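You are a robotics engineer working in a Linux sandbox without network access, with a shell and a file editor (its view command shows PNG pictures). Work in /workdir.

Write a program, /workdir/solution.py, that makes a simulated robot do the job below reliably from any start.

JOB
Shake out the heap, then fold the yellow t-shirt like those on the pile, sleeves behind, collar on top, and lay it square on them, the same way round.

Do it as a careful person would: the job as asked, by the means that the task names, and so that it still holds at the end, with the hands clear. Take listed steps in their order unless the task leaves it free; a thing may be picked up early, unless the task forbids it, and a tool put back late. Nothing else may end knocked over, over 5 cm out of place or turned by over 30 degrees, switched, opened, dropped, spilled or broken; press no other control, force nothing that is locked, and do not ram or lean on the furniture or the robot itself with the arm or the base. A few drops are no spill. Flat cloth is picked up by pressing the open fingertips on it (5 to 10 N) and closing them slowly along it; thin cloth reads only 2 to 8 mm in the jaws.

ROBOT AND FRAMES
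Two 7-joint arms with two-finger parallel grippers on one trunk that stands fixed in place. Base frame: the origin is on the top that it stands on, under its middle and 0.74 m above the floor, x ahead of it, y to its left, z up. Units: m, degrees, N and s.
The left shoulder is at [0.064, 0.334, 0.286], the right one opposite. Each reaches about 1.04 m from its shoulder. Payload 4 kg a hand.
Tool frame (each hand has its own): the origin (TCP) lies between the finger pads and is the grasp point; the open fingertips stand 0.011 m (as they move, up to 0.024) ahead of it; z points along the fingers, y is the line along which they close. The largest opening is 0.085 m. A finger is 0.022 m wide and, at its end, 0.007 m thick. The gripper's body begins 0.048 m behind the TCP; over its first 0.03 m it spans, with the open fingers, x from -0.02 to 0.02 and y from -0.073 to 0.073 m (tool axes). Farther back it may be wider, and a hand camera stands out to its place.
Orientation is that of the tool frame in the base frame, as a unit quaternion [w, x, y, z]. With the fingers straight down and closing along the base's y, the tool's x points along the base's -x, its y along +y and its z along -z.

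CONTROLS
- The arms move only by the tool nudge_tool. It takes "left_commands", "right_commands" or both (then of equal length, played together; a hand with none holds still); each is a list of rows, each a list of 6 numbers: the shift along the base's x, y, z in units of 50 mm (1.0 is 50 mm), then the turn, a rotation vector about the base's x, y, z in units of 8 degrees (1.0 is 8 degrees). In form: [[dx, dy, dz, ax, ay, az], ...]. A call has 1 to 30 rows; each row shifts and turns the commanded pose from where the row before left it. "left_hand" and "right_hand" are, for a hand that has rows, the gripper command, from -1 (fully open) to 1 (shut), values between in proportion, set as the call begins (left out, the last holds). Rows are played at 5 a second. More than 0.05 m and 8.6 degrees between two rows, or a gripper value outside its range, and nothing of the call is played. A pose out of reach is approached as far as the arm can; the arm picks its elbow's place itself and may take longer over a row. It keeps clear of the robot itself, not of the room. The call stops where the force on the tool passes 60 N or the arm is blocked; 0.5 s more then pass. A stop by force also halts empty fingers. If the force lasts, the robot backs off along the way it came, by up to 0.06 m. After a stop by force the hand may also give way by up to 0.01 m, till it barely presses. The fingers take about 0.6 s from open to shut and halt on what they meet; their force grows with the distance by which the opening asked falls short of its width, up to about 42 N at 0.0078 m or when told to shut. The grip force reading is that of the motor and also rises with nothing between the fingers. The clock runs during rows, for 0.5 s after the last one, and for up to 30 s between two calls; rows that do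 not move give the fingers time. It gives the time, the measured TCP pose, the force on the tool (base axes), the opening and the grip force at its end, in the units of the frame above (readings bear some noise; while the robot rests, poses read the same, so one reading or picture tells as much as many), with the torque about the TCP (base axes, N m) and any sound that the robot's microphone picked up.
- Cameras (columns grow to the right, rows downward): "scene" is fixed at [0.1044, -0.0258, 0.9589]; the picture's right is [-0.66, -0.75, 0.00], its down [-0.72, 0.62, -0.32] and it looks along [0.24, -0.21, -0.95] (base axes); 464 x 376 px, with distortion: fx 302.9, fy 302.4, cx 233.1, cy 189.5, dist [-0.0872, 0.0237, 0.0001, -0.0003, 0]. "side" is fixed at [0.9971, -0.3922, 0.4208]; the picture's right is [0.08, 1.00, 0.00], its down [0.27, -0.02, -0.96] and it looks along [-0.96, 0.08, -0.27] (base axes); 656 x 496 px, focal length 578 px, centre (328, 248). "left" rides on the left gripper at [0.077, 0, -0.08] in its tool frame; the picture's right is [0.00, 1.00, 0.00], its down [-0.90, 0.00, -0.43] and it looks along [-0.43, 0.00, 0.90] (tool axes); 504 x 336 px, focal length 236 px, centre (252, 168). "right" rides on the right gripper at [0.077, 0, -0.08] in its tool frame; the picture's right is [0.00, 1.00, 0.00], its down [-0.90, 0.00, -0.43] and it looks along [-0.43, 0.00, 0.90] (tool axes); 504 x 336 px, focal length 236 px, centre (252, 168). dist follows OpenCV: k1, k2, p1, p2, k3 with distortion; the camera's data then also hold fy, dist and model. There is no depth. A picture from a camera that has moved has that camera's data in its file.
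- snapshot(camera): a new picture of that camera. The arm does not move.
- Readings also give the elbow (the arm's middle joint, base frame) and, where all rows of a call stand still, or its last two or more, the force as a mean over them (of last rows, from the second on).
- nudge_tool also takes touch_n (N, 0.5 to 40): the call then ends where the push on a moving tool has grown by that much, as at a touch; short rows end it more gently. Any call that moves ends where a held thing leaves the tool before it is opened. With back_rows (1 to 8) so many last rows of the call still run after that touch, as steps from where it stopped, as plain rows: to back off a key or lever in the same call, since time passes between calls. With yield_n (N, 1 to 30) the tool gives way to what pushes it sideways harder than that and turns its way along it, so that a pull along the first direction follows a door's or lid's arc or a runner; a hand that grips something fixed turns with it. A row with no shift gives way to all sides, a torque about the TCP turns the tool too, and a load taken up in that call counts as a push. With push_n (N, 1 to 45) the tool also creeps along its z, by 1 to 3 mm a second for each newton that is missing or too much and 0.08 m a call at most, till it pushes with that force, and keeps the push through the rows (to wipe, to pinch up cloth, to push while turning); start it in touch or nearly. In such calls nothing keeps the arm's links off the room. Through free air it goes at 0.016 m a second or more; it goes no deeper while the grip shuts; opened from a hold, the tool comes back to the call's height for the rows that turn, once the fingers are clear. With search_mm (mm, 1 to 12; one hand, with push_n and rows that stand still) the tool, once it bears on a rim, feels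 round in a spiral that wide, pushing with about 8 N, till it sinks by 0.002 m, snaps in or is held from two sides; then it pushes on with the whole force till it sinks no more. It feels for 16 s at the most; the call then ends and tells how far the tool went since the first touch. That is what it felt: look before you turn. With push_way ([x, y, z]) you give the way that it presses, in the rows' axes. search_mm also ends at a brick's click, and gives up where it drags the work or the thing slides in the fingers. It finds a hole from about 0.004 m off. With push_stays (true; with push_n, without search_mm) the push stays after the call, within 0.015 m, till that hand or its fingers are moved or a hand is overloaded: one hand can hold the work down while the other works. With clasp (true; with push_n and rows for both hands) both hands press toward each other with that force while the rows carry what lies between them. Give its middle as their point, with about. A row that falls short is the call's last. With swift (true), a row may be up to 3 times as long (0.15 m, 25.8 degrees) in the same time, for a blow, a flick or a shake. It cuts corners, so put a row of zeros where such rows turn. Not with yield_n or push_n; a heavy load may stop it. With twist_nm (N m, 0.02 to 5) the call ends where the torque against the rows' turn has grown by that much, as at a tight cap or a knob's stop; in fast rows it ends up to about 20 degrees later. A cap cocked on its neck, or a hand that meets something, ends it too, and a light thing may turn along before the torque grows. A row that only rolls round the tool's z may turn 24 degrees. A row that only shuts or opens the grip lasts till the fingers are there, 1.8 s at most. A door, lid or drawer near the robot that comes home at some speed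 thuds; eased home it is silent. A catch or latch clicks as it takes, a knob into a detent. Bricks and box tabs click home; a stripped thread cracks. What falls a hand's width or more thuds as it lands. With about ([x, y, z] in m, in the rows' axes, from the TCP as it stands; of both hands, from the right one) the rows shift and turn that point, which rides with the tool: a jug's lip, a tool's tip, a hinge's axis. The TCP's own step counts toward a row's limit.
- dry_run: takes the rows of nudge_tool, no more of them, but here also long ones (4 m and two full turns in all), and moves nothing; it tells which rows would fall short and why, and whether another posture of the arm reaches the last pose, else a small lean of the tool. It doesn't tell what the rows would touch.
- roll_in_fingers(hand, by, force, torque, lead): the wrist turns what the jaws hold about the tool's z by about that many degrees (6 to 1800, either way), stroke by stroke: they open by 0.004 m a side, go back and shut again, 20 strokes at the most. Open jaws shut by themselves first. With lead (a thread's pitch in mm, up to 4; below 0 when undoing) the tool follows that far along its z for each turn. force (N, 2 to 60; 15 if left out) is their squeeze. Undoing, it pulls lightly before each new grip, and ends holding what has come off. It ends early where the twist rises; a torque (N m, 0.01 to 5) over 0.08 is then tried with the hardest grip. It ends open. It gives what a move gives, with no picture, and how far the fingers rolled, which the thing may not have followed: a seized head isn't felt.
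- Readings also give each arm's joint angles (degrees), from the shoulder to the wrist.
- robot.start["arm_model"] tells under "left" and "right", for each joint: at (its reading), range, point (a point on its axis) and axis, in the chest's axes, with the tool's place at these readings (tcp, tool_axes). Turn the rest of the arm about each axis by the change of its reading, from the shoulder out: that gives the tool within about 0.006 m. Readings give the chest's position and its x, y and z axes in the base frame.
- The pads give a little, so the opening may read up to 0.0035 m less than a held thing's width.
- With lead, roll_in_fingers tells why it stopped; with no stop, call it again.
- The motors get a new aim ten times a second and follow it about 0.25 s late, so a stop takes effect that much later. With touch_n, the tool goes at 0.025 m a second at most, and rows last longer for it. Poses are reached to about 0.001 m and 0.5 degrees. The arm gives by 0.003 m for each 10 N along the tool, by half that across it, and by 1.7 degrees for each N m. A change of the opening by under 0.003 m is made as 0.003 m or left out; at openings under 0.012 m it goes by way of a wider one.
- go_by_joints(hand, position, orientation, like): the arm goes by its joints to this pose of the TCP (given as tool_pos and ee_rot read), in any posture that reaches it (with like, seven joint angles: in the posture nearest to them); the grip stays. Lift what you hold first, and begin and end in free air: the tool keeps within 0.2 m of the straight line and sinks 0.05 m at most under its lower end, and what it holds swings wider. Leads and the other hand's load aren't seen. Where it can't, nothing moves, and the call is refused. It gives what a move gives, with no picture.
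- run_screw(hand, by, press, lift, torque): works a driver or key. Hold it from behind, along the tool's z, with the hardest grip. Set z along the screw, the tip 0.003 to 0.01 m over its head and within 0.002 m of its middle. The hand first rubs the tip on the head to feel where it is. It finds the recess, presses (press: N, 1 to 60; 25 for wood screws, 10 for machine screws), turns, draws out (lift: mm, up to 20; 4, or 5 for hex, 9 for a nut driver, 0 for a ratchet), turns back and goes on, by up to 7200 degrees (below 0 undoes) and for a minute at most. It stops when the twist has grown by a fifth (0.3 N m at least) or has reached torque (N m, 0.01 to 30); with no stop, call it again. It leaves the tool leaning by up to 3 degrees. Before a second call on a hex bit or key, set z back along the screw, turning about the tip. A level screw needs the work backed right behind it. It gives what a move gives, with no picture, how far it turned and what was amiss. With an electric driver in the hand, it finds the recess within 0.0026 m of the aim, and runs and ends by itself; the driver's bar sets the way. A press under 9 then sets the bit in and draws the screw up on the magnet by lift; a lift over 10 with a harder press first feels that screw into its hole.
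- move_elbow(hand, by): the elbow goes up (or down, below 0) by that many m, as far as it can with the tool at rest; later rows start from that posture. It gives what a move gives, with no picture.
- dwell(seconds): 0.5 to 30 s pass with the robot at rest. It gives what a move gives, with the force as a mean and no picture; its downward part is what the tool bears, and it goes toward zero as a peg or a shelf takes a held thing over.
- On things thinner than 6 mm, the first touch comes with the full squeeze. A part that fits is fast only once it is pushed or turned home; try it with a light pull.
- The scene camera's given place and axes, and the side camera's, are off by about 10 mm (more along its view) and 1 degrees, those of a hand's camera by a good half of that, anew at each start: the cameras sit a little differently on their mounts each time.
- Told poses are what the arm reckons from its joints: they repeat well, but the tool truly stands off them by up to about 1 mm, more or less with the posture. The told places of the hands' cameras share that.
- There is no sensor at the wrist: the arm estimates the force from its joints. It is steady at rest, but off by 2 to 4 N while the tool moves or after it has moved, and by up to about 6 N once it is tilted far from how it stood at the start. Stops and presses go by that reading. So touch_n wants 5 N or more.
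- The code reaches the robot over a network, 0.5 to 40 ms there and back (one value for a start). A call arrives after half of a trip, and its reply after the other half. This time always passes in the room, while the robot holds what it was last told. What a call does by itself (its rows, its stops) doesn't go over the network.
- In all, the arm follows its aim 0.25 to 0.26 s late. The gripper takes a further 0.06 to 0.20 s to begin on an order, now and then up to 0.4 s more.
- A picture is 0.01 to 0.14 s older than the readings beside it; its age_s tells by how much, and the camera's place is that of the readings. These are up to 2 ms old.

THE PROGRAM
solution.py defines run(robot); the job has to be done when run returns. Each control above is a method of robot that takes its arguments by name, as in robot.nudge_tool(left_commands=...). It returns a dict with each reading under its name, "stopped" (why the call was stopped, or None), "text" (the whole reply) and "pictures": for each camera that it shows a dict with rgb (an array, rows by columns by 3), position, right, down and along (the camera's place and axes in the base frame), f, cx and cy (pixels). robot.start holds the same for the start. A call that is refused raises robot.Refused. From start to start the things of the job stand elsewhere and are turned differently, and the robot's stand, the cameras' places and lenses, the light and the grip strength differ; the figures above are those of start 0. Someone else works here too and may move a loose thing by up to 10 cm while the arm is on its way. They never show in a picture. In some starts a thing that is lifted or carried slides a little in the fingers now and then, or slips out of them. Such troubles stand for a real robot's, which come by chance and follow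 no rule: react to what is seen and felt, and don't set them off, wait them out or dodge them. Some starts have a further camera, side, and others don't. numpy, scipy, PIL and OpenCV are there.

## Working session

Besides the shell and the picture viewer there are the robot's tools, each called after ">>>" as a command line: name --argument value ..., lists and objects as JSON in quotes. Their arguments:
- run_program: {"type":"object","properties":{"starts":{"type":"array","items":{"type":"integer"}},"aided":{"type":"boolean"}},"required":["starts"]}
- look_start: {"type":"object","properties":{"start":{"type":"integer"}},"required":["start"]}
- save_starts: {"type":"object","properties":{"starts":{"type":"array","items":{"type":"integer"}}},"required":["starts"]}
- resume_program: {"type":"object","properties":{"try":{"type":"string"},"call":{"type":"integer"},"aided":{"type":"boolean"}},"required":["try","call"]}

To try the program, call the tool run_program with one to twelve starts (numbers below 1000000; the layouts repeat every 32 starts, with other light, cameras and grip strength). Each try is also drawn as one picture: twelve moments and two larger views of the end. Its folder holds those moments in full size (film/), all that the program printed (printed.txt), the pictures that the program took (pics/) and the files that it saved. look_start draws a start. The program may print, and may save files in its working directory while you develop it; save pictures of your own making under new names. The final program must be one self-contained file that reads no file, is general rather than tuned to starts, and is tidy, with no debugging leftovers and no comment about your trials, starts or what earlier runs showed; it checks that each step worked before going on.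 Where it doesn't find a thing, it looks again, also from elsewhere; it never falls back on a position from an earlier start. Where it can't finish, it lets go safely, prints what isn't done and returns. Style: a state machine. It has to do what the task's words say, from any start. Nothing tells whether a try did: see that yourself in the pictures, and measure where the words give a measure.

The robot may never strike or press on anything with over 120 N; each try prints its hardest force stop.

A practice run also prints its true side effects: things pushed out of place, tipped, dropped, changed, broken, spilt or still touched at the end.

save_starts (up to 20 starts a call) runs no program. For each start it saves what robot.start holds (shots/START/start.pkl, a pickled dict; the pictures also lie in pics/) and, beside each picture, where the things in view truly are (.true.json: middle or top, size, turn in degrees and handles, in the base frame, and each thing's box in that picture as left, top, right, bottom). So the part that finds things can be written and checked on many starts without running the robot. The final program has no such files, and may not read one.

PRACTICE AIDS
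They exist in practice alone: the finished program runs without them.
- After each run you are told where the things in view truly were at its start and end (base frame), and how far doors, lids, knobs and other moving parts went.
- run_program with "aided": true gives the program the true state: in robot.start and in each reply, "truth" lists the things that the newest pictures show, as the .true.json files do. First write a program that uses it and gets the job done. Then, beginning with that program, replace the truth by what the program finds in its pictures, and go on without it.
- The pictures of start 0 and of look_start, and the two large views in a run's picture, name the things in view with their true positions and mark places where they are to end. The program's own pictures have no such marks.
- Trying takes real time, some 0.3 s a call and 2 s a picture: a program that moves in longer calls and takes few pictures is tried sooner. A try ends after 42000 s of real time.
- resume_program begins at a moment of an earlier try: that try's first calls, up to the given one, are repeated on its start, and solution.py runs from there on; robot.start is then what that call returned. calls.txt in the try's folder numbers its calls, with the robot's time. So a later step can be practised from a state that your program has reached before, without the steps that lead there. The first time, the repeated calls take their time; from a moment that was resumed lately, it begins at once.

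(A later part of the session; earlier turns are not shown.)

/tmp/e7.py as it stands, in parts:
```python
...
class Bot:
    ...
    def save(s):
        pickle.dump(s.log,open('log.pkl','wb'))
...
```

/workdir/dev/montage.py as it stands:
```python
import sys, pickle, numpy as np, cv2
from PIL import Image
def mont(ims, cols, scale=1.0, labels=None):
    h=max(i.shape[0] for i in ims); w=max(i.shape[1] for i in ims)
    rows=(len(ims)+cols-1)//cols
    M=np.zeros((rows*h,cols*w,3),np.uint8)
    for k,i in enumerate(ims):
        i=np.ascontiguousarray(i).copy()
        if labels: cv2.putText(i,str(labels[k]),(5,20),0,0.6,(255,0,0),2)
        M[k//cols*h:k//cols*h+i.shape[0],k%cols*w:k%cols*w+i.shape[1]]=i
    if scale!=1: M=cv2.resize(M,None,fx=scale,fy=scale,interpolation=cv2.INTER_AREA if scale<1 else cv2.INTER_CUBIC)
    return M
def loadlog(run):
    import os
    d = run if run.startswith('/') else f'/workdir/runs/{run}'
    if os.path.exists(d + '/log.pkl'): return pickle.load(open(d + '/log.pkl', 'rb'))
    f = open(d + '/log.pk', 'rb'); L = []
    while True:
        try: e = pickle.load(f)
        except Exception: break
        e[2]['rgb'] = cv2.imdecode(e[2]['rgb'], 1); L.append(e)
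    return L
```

View /workdir/view/a.png

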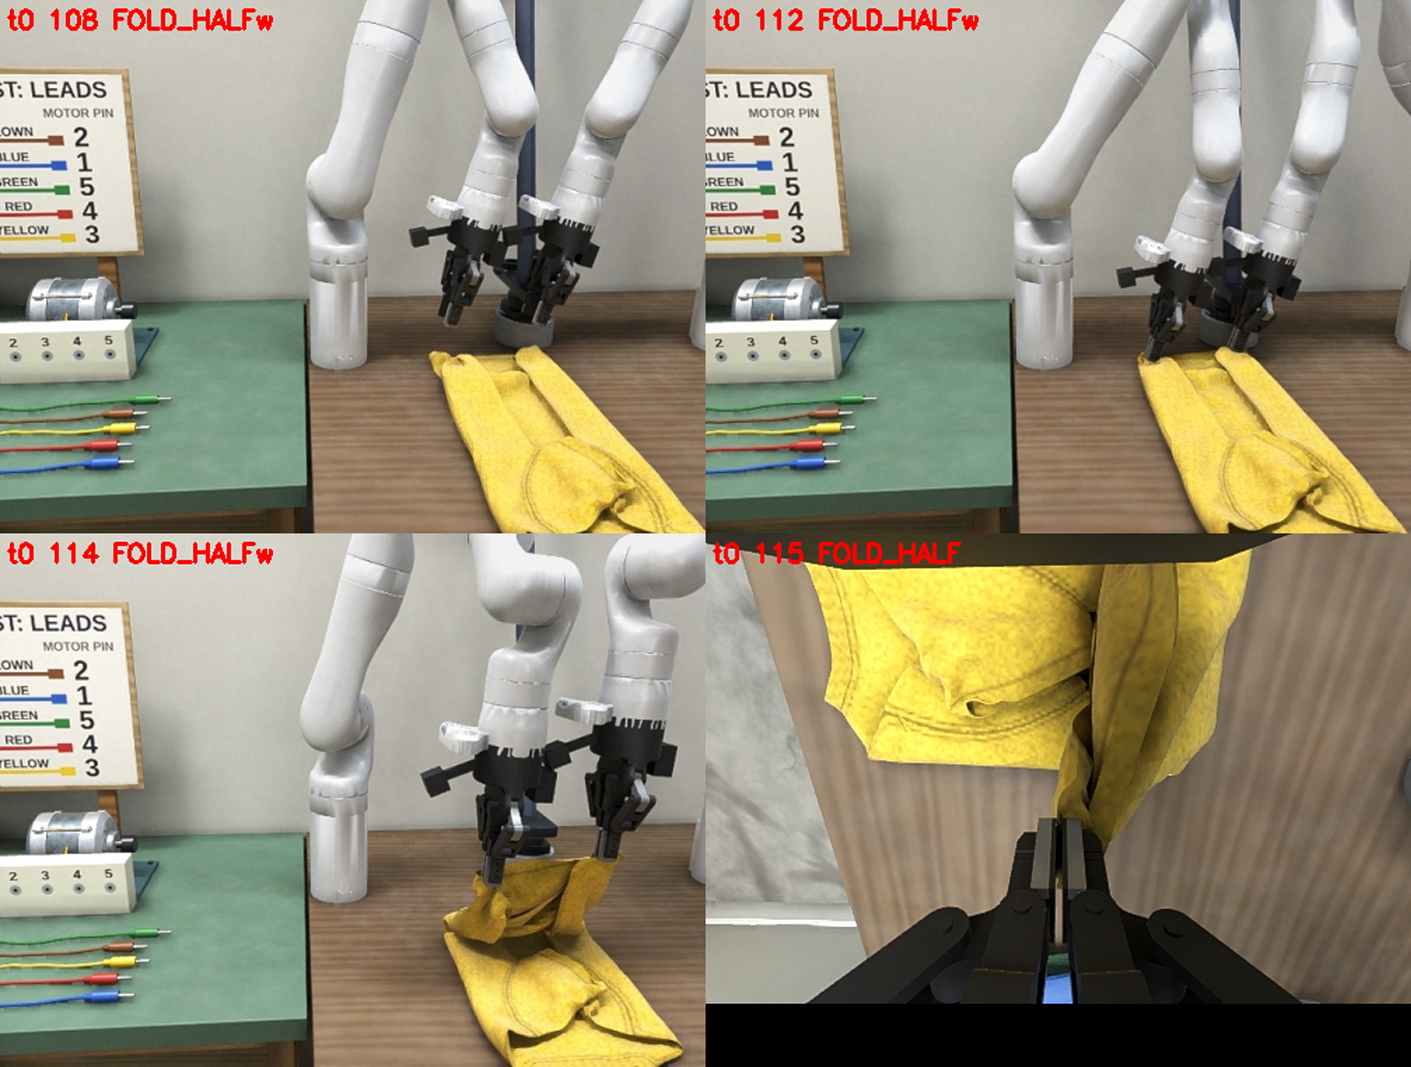

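```bash
cd /workdir; awk '/STATE DRAPE/{p=1} p' runs/014_start19/log.txt | grep -v "truth" | cut -c1-220 | head -110
```

```text
STATE DRAPE t 185.9 face_up False span 0.306 grabs 3
187 DRAPE nudge 15  t 190.3 real 5456 stop None
      l [0.163, 0.051, 0.018] [-139, -33, 2] 0.0027 [1.1, -0.6, 0.9] [17, 54, -44, 113, 13, 47, 74] e [0.39, 0.24, 0.54]
      r [0.142, -0.248, 0.019] [131, -33, 2] 0.0027 [-0.1, 1.7, -0.4] [-17, 50, -44, 139, 29, 37, 79] e [0.36, -0.43, 0.56]
188 snap side w idx 103
189 DRAPE nudge 1 left_hand=0.44 right_hand=0.44 t 191.4 real 5492 stop None
      l [0.163, 0.051, 0.018] [-139, -33, 2] 0.0236 [1.1, -0.6, 1.0] [17, 54, -44, 113, 13, 47, 74] e [0.39, 0.24, 0.54]
      r [0.142, -0.248, 0.019] [131, -33, 2] 0.024 [-0.2, 1.7, -0.1] [-17, 50, -44, 139, 29, 37, 78] e [0.36, -0.43, 0.56]
190 snap side w idx 104
191 DRAPE nudge 5  t 193.0 real 5523 stop None
      l [0.178, 0.063, 0.121] [-139, -33, 2] 0.0236 [-0.7, -0.6, 0.5] [9, 43, -52, 110, 7, 62, 76] e [0.34, 0.3, 0.6]
      r [0.155, -0.262, 0.119] [131, -33, 2] 0.024 [-0.8, -0.2, -1.3] [-33, 35, -61, 133, 14, 59, 90] e [0.25, -0.47, 0.63]
192 snap side w idx 105
193 DRAPE nudge 9 left_hand=-1 right_hand=-1 t 197.1 real 5534 stop None
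      l [0.3, 0.21, 0.335] [0, 11, 0] 0.0853 [-0.2, -0.2, -0.7] [-11, -16, -30, 109, -5, 75, -18] e [-0.06, 0.31, 0.69]
      r [0.381, -0.13, 0.445] [0, 5, 0] 0.0853 [-0.4, -0.8, -0.3] [37, 6, 4, 70, 2, 99, -33] e [0.1, -0.31, 0.7]
194 snap side w idx 106
195 DRAPE joints 0  t 199.4 real 5541 stop None
      l [0.3, 0.21, 0.335] [0, 11, 0] 0.0853 [-0.2, 0.3, -0.1] [23, -14, -7, 109, 3, 75, -31] e [-0.03, 0.37, 0.69]
      r [0.381, -0.13, 0.445] [0, 5, 0] 0.0853 [-0.3, -0.7, -0.2] [37, 6, 4, 70, 2, 99, -33] e [0.1, -0.31, 0.7]
196 snap left  idx 107
      pile [0.307, 0.212, 0.031] -10.0
   > rectangle ('[0.312, 0.213] -9.8', array([0.204, 0.228]))
197 snap right  idx 108
   > body_frame ('[0.097, -0.09] -7.8', [(-170, 170), (-174, 173), (-173, 174), (-173, 172), (-171, 173), (-172, 172), (-200, 235), (-212, 266), (-185, 204), (-75, 73)], 'print', 0)
   > cuff [0.254 0.35 ]
   > cuff [0.214 0.376]
STATE FOLD_LEFT t 199.4 face_up False span 0.306 grabs 3
   > body_frame ('[0.097, -0.09] -7.8', [(-170, 170), (-174, 173), (-173, 174), (-173, 172), (-171, 173), (-172, 172), (-200, 235), (-212, 266), (-185, 204), (-75, 73)], 'print', 0)
   > cuff [0.254 0.35 ]
198 FOLD_LEFT nudge 6 left_hand=0.15 right_hand=0.15 t 202.2 real 5550 stop None
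      l [0.147, 0.074, 0.07] [-8, -15, 2] 0.0364 [0.3, -0.6, 1.2] [42, 26, -19, 128, -6, 37, -47] e [0.2, 0.21, 0.67]
      r [0.478, 0.11, 0.072] [-8, 0, 0] 0.036 [-0.9, -0.5, 0.1] [48, 51, 2, 66, -2, 63, -53] e [0.29, -0.09, 0.55]
199 snap side w idx 109
200 FOLD_LEFT nudge 2  t 203.3 real 5562 stop None
      l [0.148, 0.073, 0.006] [-8, -15, 2] 0.0364 [-0.5, -1.0, 1.5] [44, 36, -17, 130, -4, 25, -47] e [0.24, 0.16, 0.63]
      r [0.478, 0.111, 0.002] [-8, 0, 0] 0.036 [-0.6, 0.4, -0.3] [47, 56, 2, 69, -2, 55, -53] e [0.3, -0.08, 0.52]
201 snap side w idx 110
202 FOLD_LEFT nudge 3 push_n=7 t 204.5 real 5586 stop None
      l [0.147, 0.073, 0.004] [-8, -15, 2] 0.0364 [-0.4, -1.2, 4.7] [45, 37, -17, 130, -4, 24, -47] e [0.24, 0.16, 0.62]
      r [0.478, 0.111, 0.001] [-8, 0, 0] 0.036 [-2.0, 0.6, 7.1] [48, 57, 2, 69, -2, 54, -53] e [0.3, -0.08, 0.52]
203 snap side w idx 111
204 FOLD_LEFT nudge 1 push_n=7 left_hand=1 right_hand=1 t 205.7 real 5613 stop None
      l [0.148, 0.072, 0.005] [-8, -15, 2] 0.002 [-0.4, -1.8, 7.2] [45, 36, -17, 130, -4, 24, -47] e [0.24, 0.16, 0.62]
      r [0.48, 0.11, 0.002] [-8, 0, 0] 0.0016 [-1.0, -1.3, 7.3] [48, 56, 2, 69, -2, 54, -53] e [0.3, -0.08, 0.52]
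205 snap side w idx 112
206 FOLD_LEFT nudge 9  t 209.0 real 5688 stop None
      l [0.131, -0.043, 0.015] [-8, -10, 37] 0.002 [0.4, -0.8, 1.3] [75, 60, -6, 76, 2, 83, -73] e [0.16, -0.02, 0.5]
      r [0.437, -0.176, 0.012] [-7, 4, 34] 0.0016 [0.4, -1.2, 0.9] [-35, 53, -43, 124, -8, 12, 7] e [0.33, -0.53, 0.54]
207 snap side w idx 113
   > _misses SHORT 0.007 at 9 of 9
208 FOLD_LEFT nudge 1 left_hand=0.44 right_hand=0.44 t 210.2 real 5709 stop None
      l [0.131, -0.043, 0.016] [-8, -10, 37] 0.024 [0.6, -0.5, 0.2] [75, 60, -6, 75, 2, 83, -73] e [0.16, -0.02, 0.5]
      r [0.437, -0.176, 0.012] [-7, 4, 35] 0.0236 [1.0, -0.9, 2.4] [-36, 54, -43, 123, -8, 12, 7] e [0.33, -0.53, 0.54]
209 snap side w idx 114
210 FOLD_LEFT nudge 4  t 212.3 real 5733 stop None
      l [0.127, -0.075, 0.118] [-8, -10, 37] 0.024 [0.0, -1.6, 0.7] [76, 54, -6, 65, 1, 99, -73] e [0.15, 0.0, 0.53]
      r [0.435, -0.206, 0.119] [-8, 5, 35] 0.0236 [1.2, -1.5, 0.2] [-47, 38, -51, 120, -12, 30, 5] e [0.23, -0.52, 0.62]
211 snap side w idx 115
212 FOLD_LEFT nudge 5 left_hand=-1 right_hand=-1 t 215.2 real 5742 stop None
      l [0.3, 0.212, 0.337] [0, 11, 0] 0.0853 [-0.4, -0.3, -0.5] [47, -14, 10, 110, 10, 76, -39] e [-0.01, 0.41, 0.69]
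      r [0.379, -0.131, 0.445] [0, 5, 0] 0.0853 [-0.3, -0.8, -0.2] [-11, 14, -62, 68, 16, 102, -47] e [0.15, -0.36, 0.7]
213 snap side w idx 116
214 FOLD_LEFT joints 0  t 219.1 real 5753 stop None
      l [0.3, 0.212, 0.337] [0, 11, 0] 0.0853 [-0.7, -0.1, -0.4] [47, -14, 10, 110, 10, 76, -39] e [-0.01, 0.41, 0.69]
      r [0.379, -0.132, 0.445] [0, 5, -1] 0.0853 [1.0, -1.0, 0.0] [39, 6, 6, 70, 3, 99, -33] e [0.1, -0.3, 0.7]
215 snap right  idx 117
   > body_frame ('[0.09, -0.113] -10.4', [(-133, 135), (-140, 139), (-137, 137), (-138, 138), (-133, 137), (-134, 140), (-157, 143), (-169, 146), (-149, 147), (-26, 17)], 'print', 0)
STATE FOLD_RIGHT t 219.1 face_up False span 0.306 grabs 3
   > body_frame ('[0.09, -0.113] -10.3', [(-133, 135), (-140, 139), (-137, 137), (-138, 138), (-134, 136), (-134, 140), (-157, 143), (-169, 146), (-150, 146), (-27, 17)], 'print', 0)
   > cuff [0.17  0.381]
216 FOLD_RIGHT nudge 8 left_hand=0.15 right_hand=0.15 t 222.2 real 5771 stop None
      l [0.104, -0.221, 0.083] [-10, -26, 4] 0.0364 [0.1, -0.1, 1.6] [71, 53, -2, 68, -22, 74, -53] e [0.18, 0.02, 0.54]
      r [0.436, -0.343, 0.07] [-10, 0, 0] 0.0364 [-0.9, -0.1, 0.4] [11, 28, 18, 117, -14, 37, 7] e [0.26, -0.3, 0.66]
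217 snap side w idx 118
   > _misses SHORT 0.032 at 8 of 8
218 FOLD_RIGHT nudge 2  t 223.2 real 5777 stop None
      l [0.098, -0.238, 0.074] [-10, -26, 5] 0.0364 [-0.5, -0.3, 1.5] [72, 56, -2, 63, -22, 76, -55] e [0.18, 0.0, 0.52]
      r [0.435, -0.344, 0.07] [-10, 0, 0] 0.0364 [-0.9, 0.2, 0.3] [11, 28, 18, 118, -14, 37, 7] e [0.26, -0.3, 0.66]
219 snap side w idx 119
   > _misses SHORT 0.012 at 8 of 8
220 FOLD_RIGHT nudge 2  t 224.1 real 5781 stop None
      l [0.098, -0.239, 0.072] [-10, -26, 5] 0.0364 [-0.3, -0.6, 1.3] [72, 56, -2, 63, -22, 75, -55] e [0.18, 0.0, 0.52]
      r [0.436, -0.344, 0.037] [-11, 0, 0] 0.0364 [-0.3, -0.6, 1.4] [10, 32, 16, 119, -16, 31, 8] e [0.28, -0.3, 0.64]
221 snap side w idx 120
   > _misses SHORT 0.064 at 1 of 2
222 FOLD_RIGHT nudge 3  t 224.9 real 5786 stop None
      l [0.098, -0.239, 0.072] [-10, -26, 5] 0.0364 [-0.3, -0.5, 1.4] [72, 56, -2, 63, -22, 75, -55] e [0.18, 0.0, 0.52]
      r [0.436, -0.344, 0.026] [-11, 0, 0] 0.0364 [-1.1, 0.0, 1.0] [9, 34, 15, 120, -17, 29, 9] e [0.29, -0.3, 0.64]
223 snap side w idx 121
   > _misses SHORT 0.065 at 1 of 2
PRINT FOLD_RIGHT: a hand did not get where it was sent.
STATE RECOVER t 224.9 face_up False span 0.306 grabs 3
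PRINT halted at RECOVER
224 snap scene end idx 122
225 snap side end idx 123
```

```bash
cd /workdir; for s in 0 1 2 3 10 19; do echo == $s; grep "STATE\|PRINT\|SHORT\|> fit\|stop [^N]\|snap right  idx" runs/014_start$s/log.txt | cut -c1-120 | awk '/snap right/{l=$0; next} /> fit/{if(l!="")print l; l=""} {print}' | head -60; done
```

```text
== 0
STATE SURVEY t 0.0 face_up False span None grabs 0
STATE PICK_UP t 3.5 face_up False span None grabs 0
STATE REGRASP t 20.4 face_up False span None grabs 0
STATE REGRASP t 32.6 face_up False span None grabs 1
STATE REGRASP t 52.3 face_up False span None grabs 2
STATE REGRASP t 70.5 face_up False span None grabs 2
STATE LAY_OUT t 81.4 face_up False span 0.49 grabs 3
110 snap right  idx 61
   > fit (np.float64(0.0146), '[0.133, -0.04] -16.0', 'print', 0)
   > fit (np.float64(0.0033), '[0.209, -0.09] 4.0', 'print', 0)
   > fit (np.float64(0.0189), '[0.245, -0.154] 16.0', 'print', 0)
STATE TAKE_TIPS t 101.9 face_up False span 0.49 grabs 3
   > _misses SHORT 0.007 at 8 of 8
STATE LAY_OUT t 114.3 face_up False span 0.46 grabs 3
133 snap right  idx 74
   > fit (np.float64(0.003), '[0.19, -0.146] 2.0', 'print', 0)
   > fit (np.float64(0.0196), '[0.247, -0.15] 18.0', 'print', 0)
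   > fit (np.float64(0.0167), '[0.256, -0.121] -18.0', 'print', 0)
STATE TAKE_HEM t 124.2 face_up False span 0.46 grabs 3
STATE DRAPE t 141.1 face_up False span 0.306 grabs 3
STATE FOLD_LEFT t 152.0 face_up False span 0.306 grabs 3
STATE FOLD_RIGHT t 167.9 face_up False span 0.306 grabs 3
STATE FOLD_HALF t 186.4 face_up False span 0.306 grabs 3
   > _misses SHORT 0.017 at 2 of 2
   > _misses SHORT 0.016 at 2 of 2
   > _misses SHORT 0.018 at 10 of 10
   > _misses SHORT 0.021 at 10 of 10
211 FOLD_HALF nudge 5  t 199.0 real 4430 stop stopped in row 2 (left hand): the force on the tool passed its limit at 74
PRINT FOLD_HALF: a move was stopped (stopped in row 2 (left hand): the force on the tool passed its limit at 74 N (the r
STATE RECOVER t 199.0 face_up False span 0.306 grabs 3
   > _misses SHORT 0.013 at 1 of 1
   > _misses SHORT 0.013 at 1 of 1
217 RECOVER nudge 10  t 202.0 real 4508 stop stopped in row 2 (left hand): the force on the tool passed its limit at 72 
PRINT RECOVER: a move was stopped (stopped in row 2 (left hand): the force on the tool passed its limit at 72 N (the rea
STATE RECOVER t 204.5 face_up False span 0.306 grabs 1
PRINT halted at RECOVER
== 1
STATE SURVEY t 0.0 face_up False span None grabs 0
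STATE PICK_UP t 4.4 face_up False span None grabs 0
STATE REGRASP t 23.1 face_up False span None grabs 0
STATE REGRASP t 37.0 face_up False span None grabs 1
STATE REGRASP t 51.7 face_up False span None grabs 2
STATE LAY_OUT t 65.4 face_up False span 0.4591487457989801 grabs 3
84 snap right  idx 48
   > fit (np.float64(0.0223), '[0.234, -0.086] 10.0', 'print', 0)
   > fit (np.float64(0.0165), '[0.156, -0.073] -18.0', 'print', 0)
   > fit (np.float64(0.0064), '[0.156, -0.165] 10.0', 'print', 0)
STATE TAKE_TIPS t 76.1 face_up False span 0.4591487457989801 grabs 3
STATE LAY_OUT t 88.9 face_up False span 0.4 grabs 3
106 snap right  idx 59
   > fit (np.float64(0.0033), '[0.18, -0.135] 0.0', 'print', 48)
   > fit (np.float64(0.0173), '[0.246, -0.151] 18.0', 'print', 48)
   > fit (np.float64(0.0132), '[0.259, -0.112] -18.0', 'print', 48)
STATE TAKE_HEM t 106.5 face_up False span 0.4 grabs 3
STATE DRAPE t 123.4 face_up False span 0.306 grabs 3
STATE FOLD_LEFT t 135.1 face_up False span 0.306 grabs 3
STATE FOLD_RIGHT t 150.0 face_up False span 0.306 grabs 3
STATE FOLD_HALF t 171.3 face_up False span 0.306 grabs 3
   > _misses SHORT 0.014 at 11 of 11
   > _misses SHORT 0.010 at 11 of 11
   > _misses SHORT 0.086 at 2 of 4
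   > _misses SHORT 0.074 at 2 of 4
PRINT FOLD_HALF: a hand did not get where it was sent.
STATE RECOVER t 196.1 face_up False span 0.306 grabs 3
PRINT halted at RECOVER
== 2
STATE SURVEY t 0.0 face_up False span None grabs 0
STATE PICK_UP t 4.3 face_up False span None grabs 0
STATE REGRASP t 25.3 face_up False span None grabs 0
STATE REGRASP t 45.6 face_up False span None grabs 1
STATE LAY_OUT t 62.5 face_up False span 0.4858625161260205 grabs 2
69 snap right  idx 39
   > fit (np.float64(0.0198), '[0.11, -0.136] 18.0', 'print', 0)
   > fit (np.float64(0.0191), '[0.161, -0.022] -18.0', 'print', 0)
   > fit (np.float64(0.0034), '[0.17, -0.115] 4.0', 'print', 0)
STATE TAKE_TIPS t 73.7 face_up False span 0.4858625161260205 grabs 2
STATE LAY_OUT t 81.8 face_up False span 0.4236996050981318 grabs 2
90 snap right  idx 50
   > fit (np.float64(0.0019), '[0.186, -0.139] -2.0', 'print', 0)
   > fit (np.float64(0.0166), '[0.252, -0.164] 18.0', 'print', 0)
   > fit (np.float64(0.0166), '[0.253, -0.13] -18.0', 'print', 0)
STATE TAKE_HEM t 97.2 face_up False span 0.4236996050981318 grabs 2
   > _misses SHORT 0.007 at 8 of 8
STATE DRAPE t 114.8 face_up False span 0.306 grabs 2
STATE FOLD_LEFT t 127.3 face_up False span 0.306 grabs 2
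   > _misses SHORT 0.007 at 8 of 8
STATE FOLD_RIGHT t 146.7 face_up False span 0.306 grabs 2
STATE FOLD_HALF t 164.4 face_up False span 0.306 grabs 2
STATE STACK t 187.9 face_up False span 0.306 grabs 2
   > _misses SHORT 0.006 at 7 of 7
STATE INSPECT t 210.5 face_up False span 0.306 grabs 2
PRINT The shirt lies folded on the pile.
== 3
STATE SURVEY t 0.0 face_up False span None grabs 0
STATE PICK_UP t 4.4 face_up False span None grabs 0
STATE REGRASP t 23.2 face_up False span None grabs 0
STATE REGRASP t 39.9 face_up False span None grabs 1
STATE REGRASP t 56.5 face_up False span None grabs 2
STATE LAY_OUT t 71.7 face_up False span 0.46492142689545146 grabs 3
92 snap right  idx 51
   > fit (np.float64(0.0237), '[0.241, -0.088] 4.0', 'print', 32)
   > fit (np.float64(0.0187), '[0.107, -0.112] -4.0', 'print', 32)
   > fit (np.float64(0.0056), '[0.112, -0.199] 10.0', 'print', 32)
STATE TAKE_TIPS t 90.7 face_up False span 0.46492142689545146 grabs 3
STATE LAY_OUT t 99.9 face_up False span 0.4 grabs 3
113 snap right  idx 62
   > fit (np.float64(0.0185), '[0.248, -0.101] -2.0', 'print', 211)
   > fit (np.float64(0.0204), '[0.131, -0.071] -12.0', 'print', 211)
   > fit (np.float64(0.0145), '[0.209, -0.207] 8.0', 'print', 211)
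PRINT LAY_OUT: the laid shirt shows no known outline.
STATE RECOVER t 114.6 face_up False span 0.4 grabs 3
STATE REGRASP t 121.5 face_up False span 0.4 grabs 1
STATE LAY_OUT t 138.3 face_up False span 0.47517610777906705 grabs 2
148 snap right  idx 81
   > fit (np.float64(0.024), '[0.255, -0.053] -10.0', 'print', 28)
   > fit (np.float64(0.0176), '[0.107, -0.086] -8.0', 'print', 28)
   > fit (np.float64(0.0177), '[0.093, -0.134] -16.0', 'print', 28)
PRINT LAY_OUT: the laid shirt shows no known outline.
STATE RECOVER t 148.8 face_up False span 0.47517610777906705 grabs 2
PRINT halted at RECOVER
== 10
STATE SURVEY t 0.0 face_up False span None grabs 0
STATE PICK_UP t 4.4 face_up False span None grabs 0
STATE REGRASP t 23.1 face_up False span None grabs 0
STATE REGRASP t 39.6 face_up False span None grabs 1
STATE REGRASP t 53.9 face_up False span None grabs 2
STATE LAY_OUT t 72.0 face_up False span 0.45078279122747905 grabs 3
89 snap right  idx 49
   > fit (np.float64(0.0207), '[0.215, -0.149] -4.0', 'print', 0)
   > fit (np.float64(0.0188), '[0.143, -0.235] 18.0', 'print', 0)
   > fit (np.float64(0.0061), '[0.142, -0.146] -18.0', 'print', 0)
STATE TAKE_TIPS t 91.4 face_up False span 0.45078279122747905 grabs 3
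STATE LAY_OUT t 100.0 face_up False span 0.44758717438330237 grabs 3
109 snap right  idx 60
   > fit (np.float64(0.002), '[0.159, -0.139] 4.0', 'print', 0)
   > fit (np.float64(0.013), '[0.235, -0.133] 18.0', 'print', 0)
   > fit (np.float64(0.0104), '[0.241, -0.111] -16.0', 'print', 0)
STATE TAKE_HEM t 110.0 face_up False span 0.44758717438330237 grabs 3
STATE DRAPE t 126.9 face_up False span 0.306 grabs 3
STATE FOLD_LEFT t 139.9 face_up False span 0.306 grabs 3
STATE FOLD_RIGHT t 159.3 face_up False span 0.306 grabs 3
STATE FOLD_HALF t 174.6 face_up False span 0.306 grabs 3
STATE STACK t 192.0 face_up False span 0.306 grabs 3
STATE INSPECT t 219.5 face_up False span 0.306 grabs 3
PRINT The shirt lies folded on the pile.
== 19
STATE SURVEY t 0.0 face_up False span None grabs 0
STATE PICK_UP t 4.5 face_up False span None grabs 0
STATE REGRASP t 24.0 face_up False span None grabs 0
STATE REGRASP t 37.3 face_up False span None grabs 1
STATE REGRASP t 54.4 face_up False span None grabs 2
STATE LAY_OUT t 68.0 face_up False span 0.4686509442501424 grabs 3
90 snap right  idx 50
   > fit (np.float64(0.0254), '[0.26, -0.101] -16.0', 'print', 24)
   > fit (np.float64(0.0177), '[0.11, -0.115] -16.0', 'print', 24)
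   > fit (np.float64(0.0195), '[0.098, -0.198] -6.0', 'print', 24)
PRINT LAY_OUT: the laid shirt shows no known outline.
STATE RECOVER t 88.9 face_up False span 0.4686509442501424 grabs 3
STATE REGRASP t 95.7 face_up False span 0.4686509442501424 grabs 1
STATE REGRASP t 112.0 face_up False span 0.4686509442501424 grabs 2
STATE LAY_OUT t 128.0 face_up False span 0.4658497485906839 grabs 3
148 snap right  idx 82
   > fit (np.float64(0.0214), '[0.24, -0.12] 12.0', 'print', 0)
   > fit (np.float64(0.0182), '[0.131, -0.071] -12.0', 'print', 0)
   > fit (np.float64(0.003), '[0.147, -0.165] 4.0', 'print', 0)
STATE TAKE_TIPS t 139.4 face_up False span 0.4658497485906839 grabs 3
STATE LAY_OUT t 149.3 face_up False span 0.41798957577129753 grabs 3
170 snap right  idx 93
   > fit (np.float64(0.0052), '[0.143, -0.173] 10.0', 'print', 0)
   > fit (np.float64(0.017), '[0.212, -0.141] 18.0', 'print', 0)
   > fit (np.float64(0.01), '[0.229, -0.118] -14.0', 'print', 0)
STATE TAKE_HEM t 169.1 face_up False span 0.41798957577129753 grabs 3
STATE DRAPE t 185.9 face_up False span 0.306 grabs 3
STATE FOLD_LEFT t 199.4 face_up False span 0.306 grabs 3
   > _misses SHORT 0.007 at 9 of 9
STATE FOLD_RIGHT t 219.1 face_up False span 0.306 grabs 3
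   > _misses SHORT 0.032 at 8 of 8
   > _misses SHORT 0.012 at 8 of 8
   > _misses SHORT 0.064 at 1 of 2
   > _misses SHORT 0.065 at 1 of 2
PRINT FOLD_RIGHT: a hand did not get where it was sent.
STATE RECOVER t 224.9 face_up False span 0.306 grabs 3
PRINT halted at RECOVER
```

```bash
cd /workdir; python3 dev/show.py a 3 1.0 014_start19:108,117,119,50,82,93 014_start3:51,62,81; cat dev/show.py | head -30
```

```text
import sys,glob; sys.path.insert(0,'/workdir/dev')
from montage import *
# usage: show.py out cols scale run:idx,idx ...
out,cols,scale=sys.argv[1],int(sys.argv[2]),float(sys.argv[3]); ims=[];lab=[]
for a in sys.argv[4:]:
    run,_,sel=a.partition(':'); L=loadlog(run)
    if sel and sel[0] in '-0123456789': idx=[int(i) for i in sel.split(',')]
    else: idx=[i for i,l in enumerate(L) if not sel or any(x in l[0]+' '+l[1] for x in sel.split(','))]
    for i in idx:
        im=L[i][2]['rgb']; ims.append(cv2.resize(im,None,fx=504/im.shape[1],fy=504/im.shape[1],interpolation=cv2.INTER_AREA)); lab.append(f'{run[-2:]} {i} {L[i][0]}')
Image.fromarray(mont(ims,cols,scale,lab)).save(f'/workdir/view/{out}.png')
```

View /workdir/view/a.png

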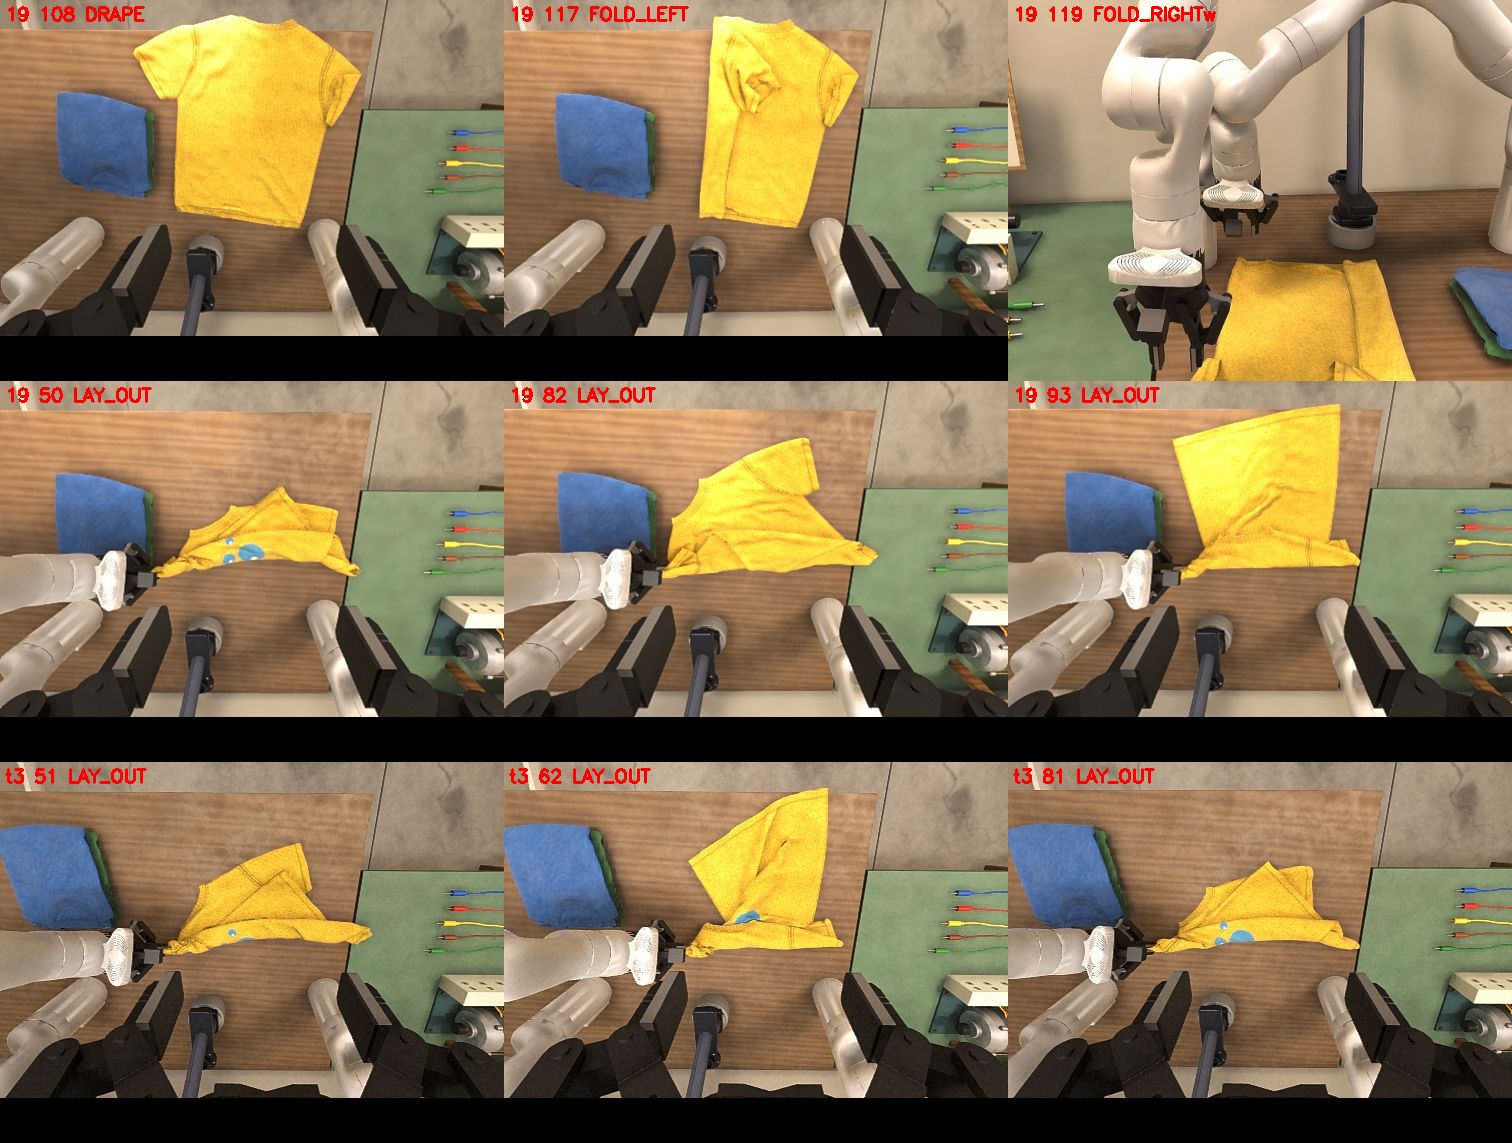

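```bash
cd /workdir; awk '/STATE STACK/{p=1} p' runs/014_start2/log.txt | grep -v "truth\|pile" | cut -c1-170 | head -120; python3 dev/show.py a 3 1.0 014_start2:95,136,138 014_start10:105,146,148
```

```text
STATE STACK t 187.9 face_up False span 0.306 grabs 2
175 snap left  idx 96
   > rectangle ('[0.348, 0.295] -18.1', array([0.205, 0.229]))
   > rectangle ('[0.387, -0.095] -3.3', array([0.216, 0.241]))
   > shoulder_line [0.5, -0.101] -3.3
176 STACK nudge 7 left_hand=0.012 right_hand=0.012 t 191.8 real 4363 stop None
      l [0.472, -0.026, 0.074] [87, -4, -5] 0.042 [1.3, 0.6, -0.1] [50, 45, 24, 83, -27, 58, -104] e [0.26, 0.1, 0.58]
      r [0.464, -0.174, 0.074] [87, -4, 8] 0.0424 [1.5, -1.3, -1.5] [-21, 48, -58, 104, 39, 52, 35] e [0.35, -0.45, 0.57]
177 snap scene w idx 97
178 snap side w idx 98
179 snap left w idx 99
180 snap right w idx 100
181 STACK elbow 0  t 194.2 real 4371 stop None
      l [0.472, -0.025, 0.074] [87, -4, -5] 0.042 [1.4, 0.7, -0.1] [50, 45, 24, 83, -27, 58, -104] e [0.26, 0.1, 0.58]
      r [0.465, -0.174, 0.074] [87, -4, 8] 0.0424 [-0.1, -0.3, -2.3] [6, 34, -11, 105, -4, 43, 74] e [0.29, -0.31, 0.64]
182 STACK nudge 2  t 195.3 real 4392 stop None
      l [0.473, -0.025, 0.009] [87, -4, -5] 0.042 [2.4, 1.4, 0.9] [49, 51, 22, 85, -30, 51, -102] e [0.28, 0.09, 0.55]
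      r [0.464, -0.173, 0.008] [87, -4, 8] 0.0424 [0.7, -0.5, -1.6] [7, 41, -11, 107, -3, 33, 74] e [0.34, -0.3, 0.6]
183 snap scene w idx 101
184 snap side w idx 102
185 snap left w idx 103
186 snap right w idx 104
187 STACK nudge 3 push_n=7 t 196.6 real 4439 stop None
      l [0.473, -0.026, 0.004] [87, -4, -5] 0.0424 [1.1, 2.3, 2.5] [49, 51, 22, 85, -30, 50, -102] e [0.28, 0.09, 0.55]
      r [0.465, -0.173, 0.004] [87, -4, 8] 0.0428 [0.6, -1.7, 6.8] [7, 42, -11, 107, -3, 33, 74] e [0.34, -0.3, 0.6]
188 snap scene w idx 105
189 snap side w idx 106
190 snap left w idx 107
191 snap right w idx 108
192 STACK nudge 1 push_n=7 left_hand=1 right_hand=1 t 198.6 real 4535 stop None
      l [0.474, -0.027, 0.007] [87, -4, -5] 0.0076 [0.1, 0.8, 6.3] [49, 51, 22, 85, -30, 51, -102] e [0.28, 0.08, 0.55]
      r [0.465, -0.171, 0.007] [87, -4, 8] 0.0057 [-1.0, 0.5, 7.3] [7, 42, -11, 107, -3, 33, 74] e [0.34, -0.3, 0.6]
193 snap scene w idx 109
194 snap side w idx 110
195 snap left w idx 111
196 snap right w idx 112
197 STACK nudge 7  t 201.4 real 4619 stop None
      l [0.342, -0.016, 0.175] [87, -4, -5] 0.0071 [1.5, -0.9, -1.3] [64, 26, 27, 97, -20, 61, -117] e [0.15, 0.17, 0.66]
      r [0.335, -0.167, 0.175] [87, -3, 15] 0.0048 [2.6, 0.6, -2.8] [-4, 10, -21, 122, -16, 49, 80] e [0.13, -0.34, 0.7]
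198 snap scene w idx 113
199 snap side w idx 114
200 snap left w idx 115
201 snap right w idx 116
   > _misses SHORT 0.006 at 7 of 7
202 snap left  idx 117
203 snap right  idx 118
204 STACK nudge 13  t 204.8 real 4699 stop None
      l [0.493, 0.325, 0.227] [72, -6, -3] 0.0071 [-0.4, -0.7, -1.3] [22, 26, 36, 88, -18, 77, -55] e [0.24, 0.27, 0.66]
      r [0.448, 0.185, 0.228] [72, 3, 22] 0.0048 [1.5, 1.7, -2.8] [34, 37, -23, 72, 2, 54, 20] e [0.27, -0.2, 0.62]
205 snap scene w idx 119
206 snap side w idx 120
207 snap left w idx 121
208 snap right w idx 122
209 STACK nudge 8  t 207.9 real 4783 stop None
      l [0.314, 0.384, 0.066] [72, -5, -4] 0.0071 [-0.2, 1.2, 1.0] [11, 23, 34, 133, -25, 36, -29] e [0.23, 0.3, 0.67]
      r [0.267, 0.243, 0.066] [72, 3, 22] 0.0053 [2.9, 0.1, -0.4] [59, 41, -13, 97, 8, 21, -2] e [0.21, -0.1, 0.6]
210 snap scene w idx 123
211 snap side w idx 124
212 snap left w idx 125
213 snap right w idx 126
214 STACK nudge 1 left_hand=0.2 right_hand=0.2 t 209.1 real 4822 stop None
      l [0.314, 0.384, 0.066] [72, -5, -4] 0.0344 [-0.6, 1.8, 0.3] [11, 23, 34, 133, -25, 36, -29] e [0.23, 0.3, 0.67]
      r [0.266, 0.243, 0.065] [72, 3, 22] 0.034 [2.0, 0.0, -1.4] [59, 41, -13, 97, 8, 21, -2] e [0.21, -0.1, 0.6]
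215 snap scene w idx 127
216 snap side w idx 128
217 snap left w idx 129
218 snap right w idx 130
219 STACK nudge 4  t 210.5 real 4875 stop None
      l [0.255, 0.403, 0.15] [72, -5, -3] 0.0344 [0.6, 1.8, -0.3] [18, 3, 43, 133, -4, 51, -44] e [0.09, 0.33, 0.71]
      r [0.21, 0.262, 0.15] [72, 3, 22] 0.034 [0.8, -0.3, -2.8] [67, 33, -11, 92, 6, 32, -8] e [0.16, -0.12, 0.64]
220 snap scene w idx 131
221 snap side w idx 132
222 snap left w idx 133
223 snap right w idx 134
STATE INSPECT t 210.5 face_up False span 0.306 grabs 2
224 INSPECT nudge 7 left_hand=-1 right_hand=-1 t 213.3 real 4897 stop None
      l [0.328, 0.296, 0.336] [0, 11, 0] 0.0853 [0.3, 1.1, -1.7] [41, -17, 22, 110, 10, 75, -22] e [-0.03, 0.41, 0.69]
      r [0.379, -0.129, 0.445] [0, 5, 0] 0.0853 [0.2, -0.8, -1.1] [40, 6, 7, 70, 2, 100, -33] e [0.1, -0.3, 0.7]
225 snap side w idx 135
226 snap left  idx 136
227 snap scene end idx 137
228 snap side end idx 138
```

View /workdir/view/a.png

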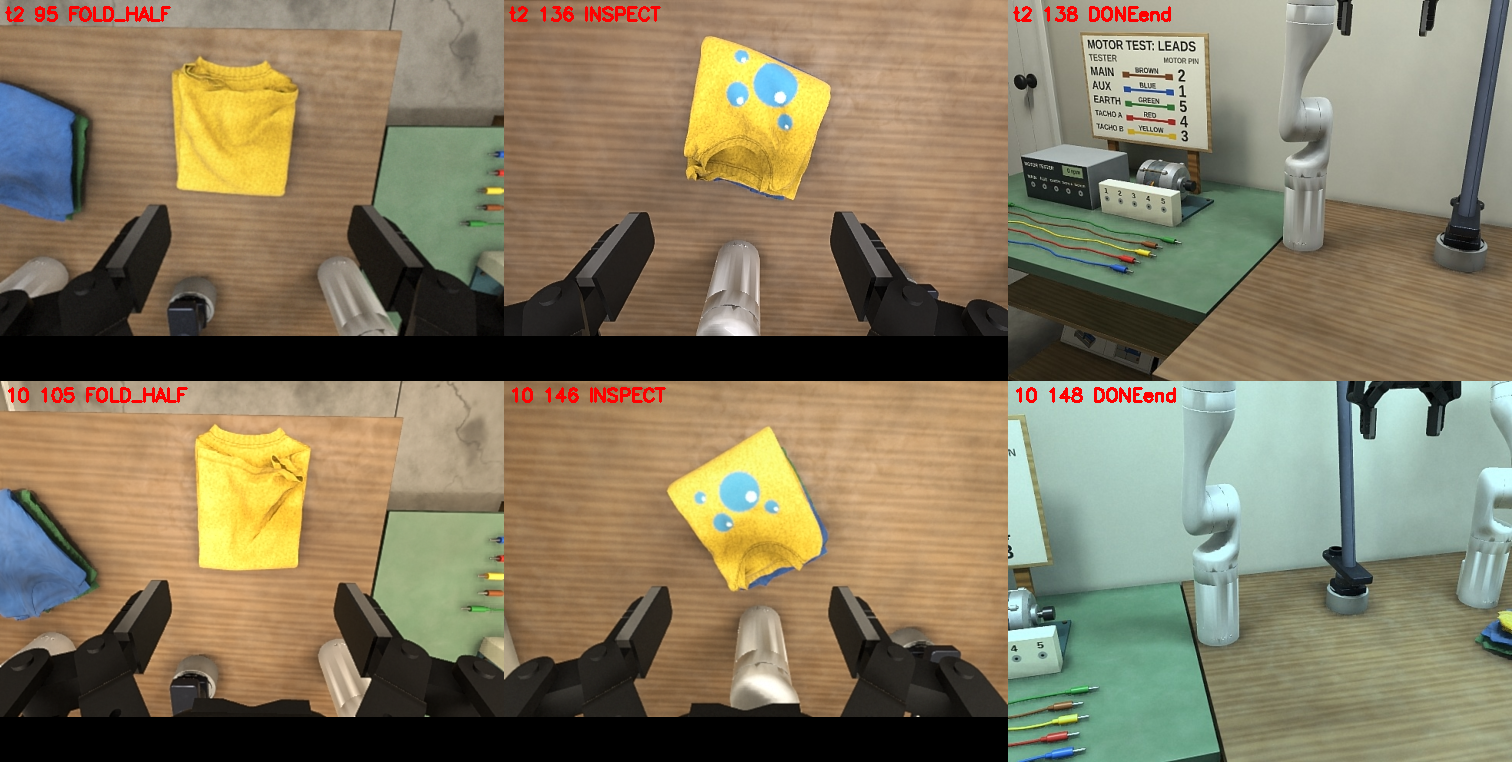

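```bash
cd /workdir; cat > dev/crop.py <<'EOF'
import sys; sys.path.insert(0,'/workdir/dev')
from montage import *
# crop.py cols size half run:idx,..  -- crops round the yellow cloth
cols,size,half=int(sys.argv[1]),int(sys.argv[2]),int(sys.argv[3]); ims=[];lab=[]
for a in sys.argv[4:]:
    run,_,sel=a.partition(':'); L=loadlog(run)
    if sel and sel[0] in '-0123456789': idx=[int(i) for i in sel.split(',')]
    else: idx=[i for i,l in enumerate(L) if not sel or any(x in l[0]+' '+l[1] for x in sel.split(','))]
    for i in idx:
        im=L[i][2]['rgb']; f=im.astype(np.float32)+6
        m=(np.log(f[...,1]/f[...,2])-1.5*np.abs(np.log(f[...,0]/f[...,1])-0.15)>0.5)
        m=cv2.morphologyEx(m.astype(np.uint8),cv2.MORPH_OPEN,np.ones((5,5),np.uint8))
        r,c=np.nonzero(m)
        if len(r)==0: r,c=np.array([im.shape[0]//2]),np.array([im.shape[1]//2])
        cy,cx=(r.min()+r.max())//2,(c.min()+c.max())//2
        h=half or int(max(np.ptp(r),np.ptp(c))*0.6+8)
        p=cv2.copyMakeBorder(im,h,h,h,h,cv2.BORDER_CONSTANT)[cy:cy+2*h,cx:cx+2*h]
        ims.append(cv2.resize(p,(size,size),interpolation=cv2.INTER_CUBIC)); lab.append(f'{run[-2:]} {i} {L[i][0]} {L[i][1]}')
Image.fromarray(mont(ims,cols,1,lab)).save('/workdir/view/a.png')
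EOF
python3 dev/crop.py 4 400 0 014_start2:102,110,114,120,119,123,127,131,125,129,133,136
```

```text
(no output)
```

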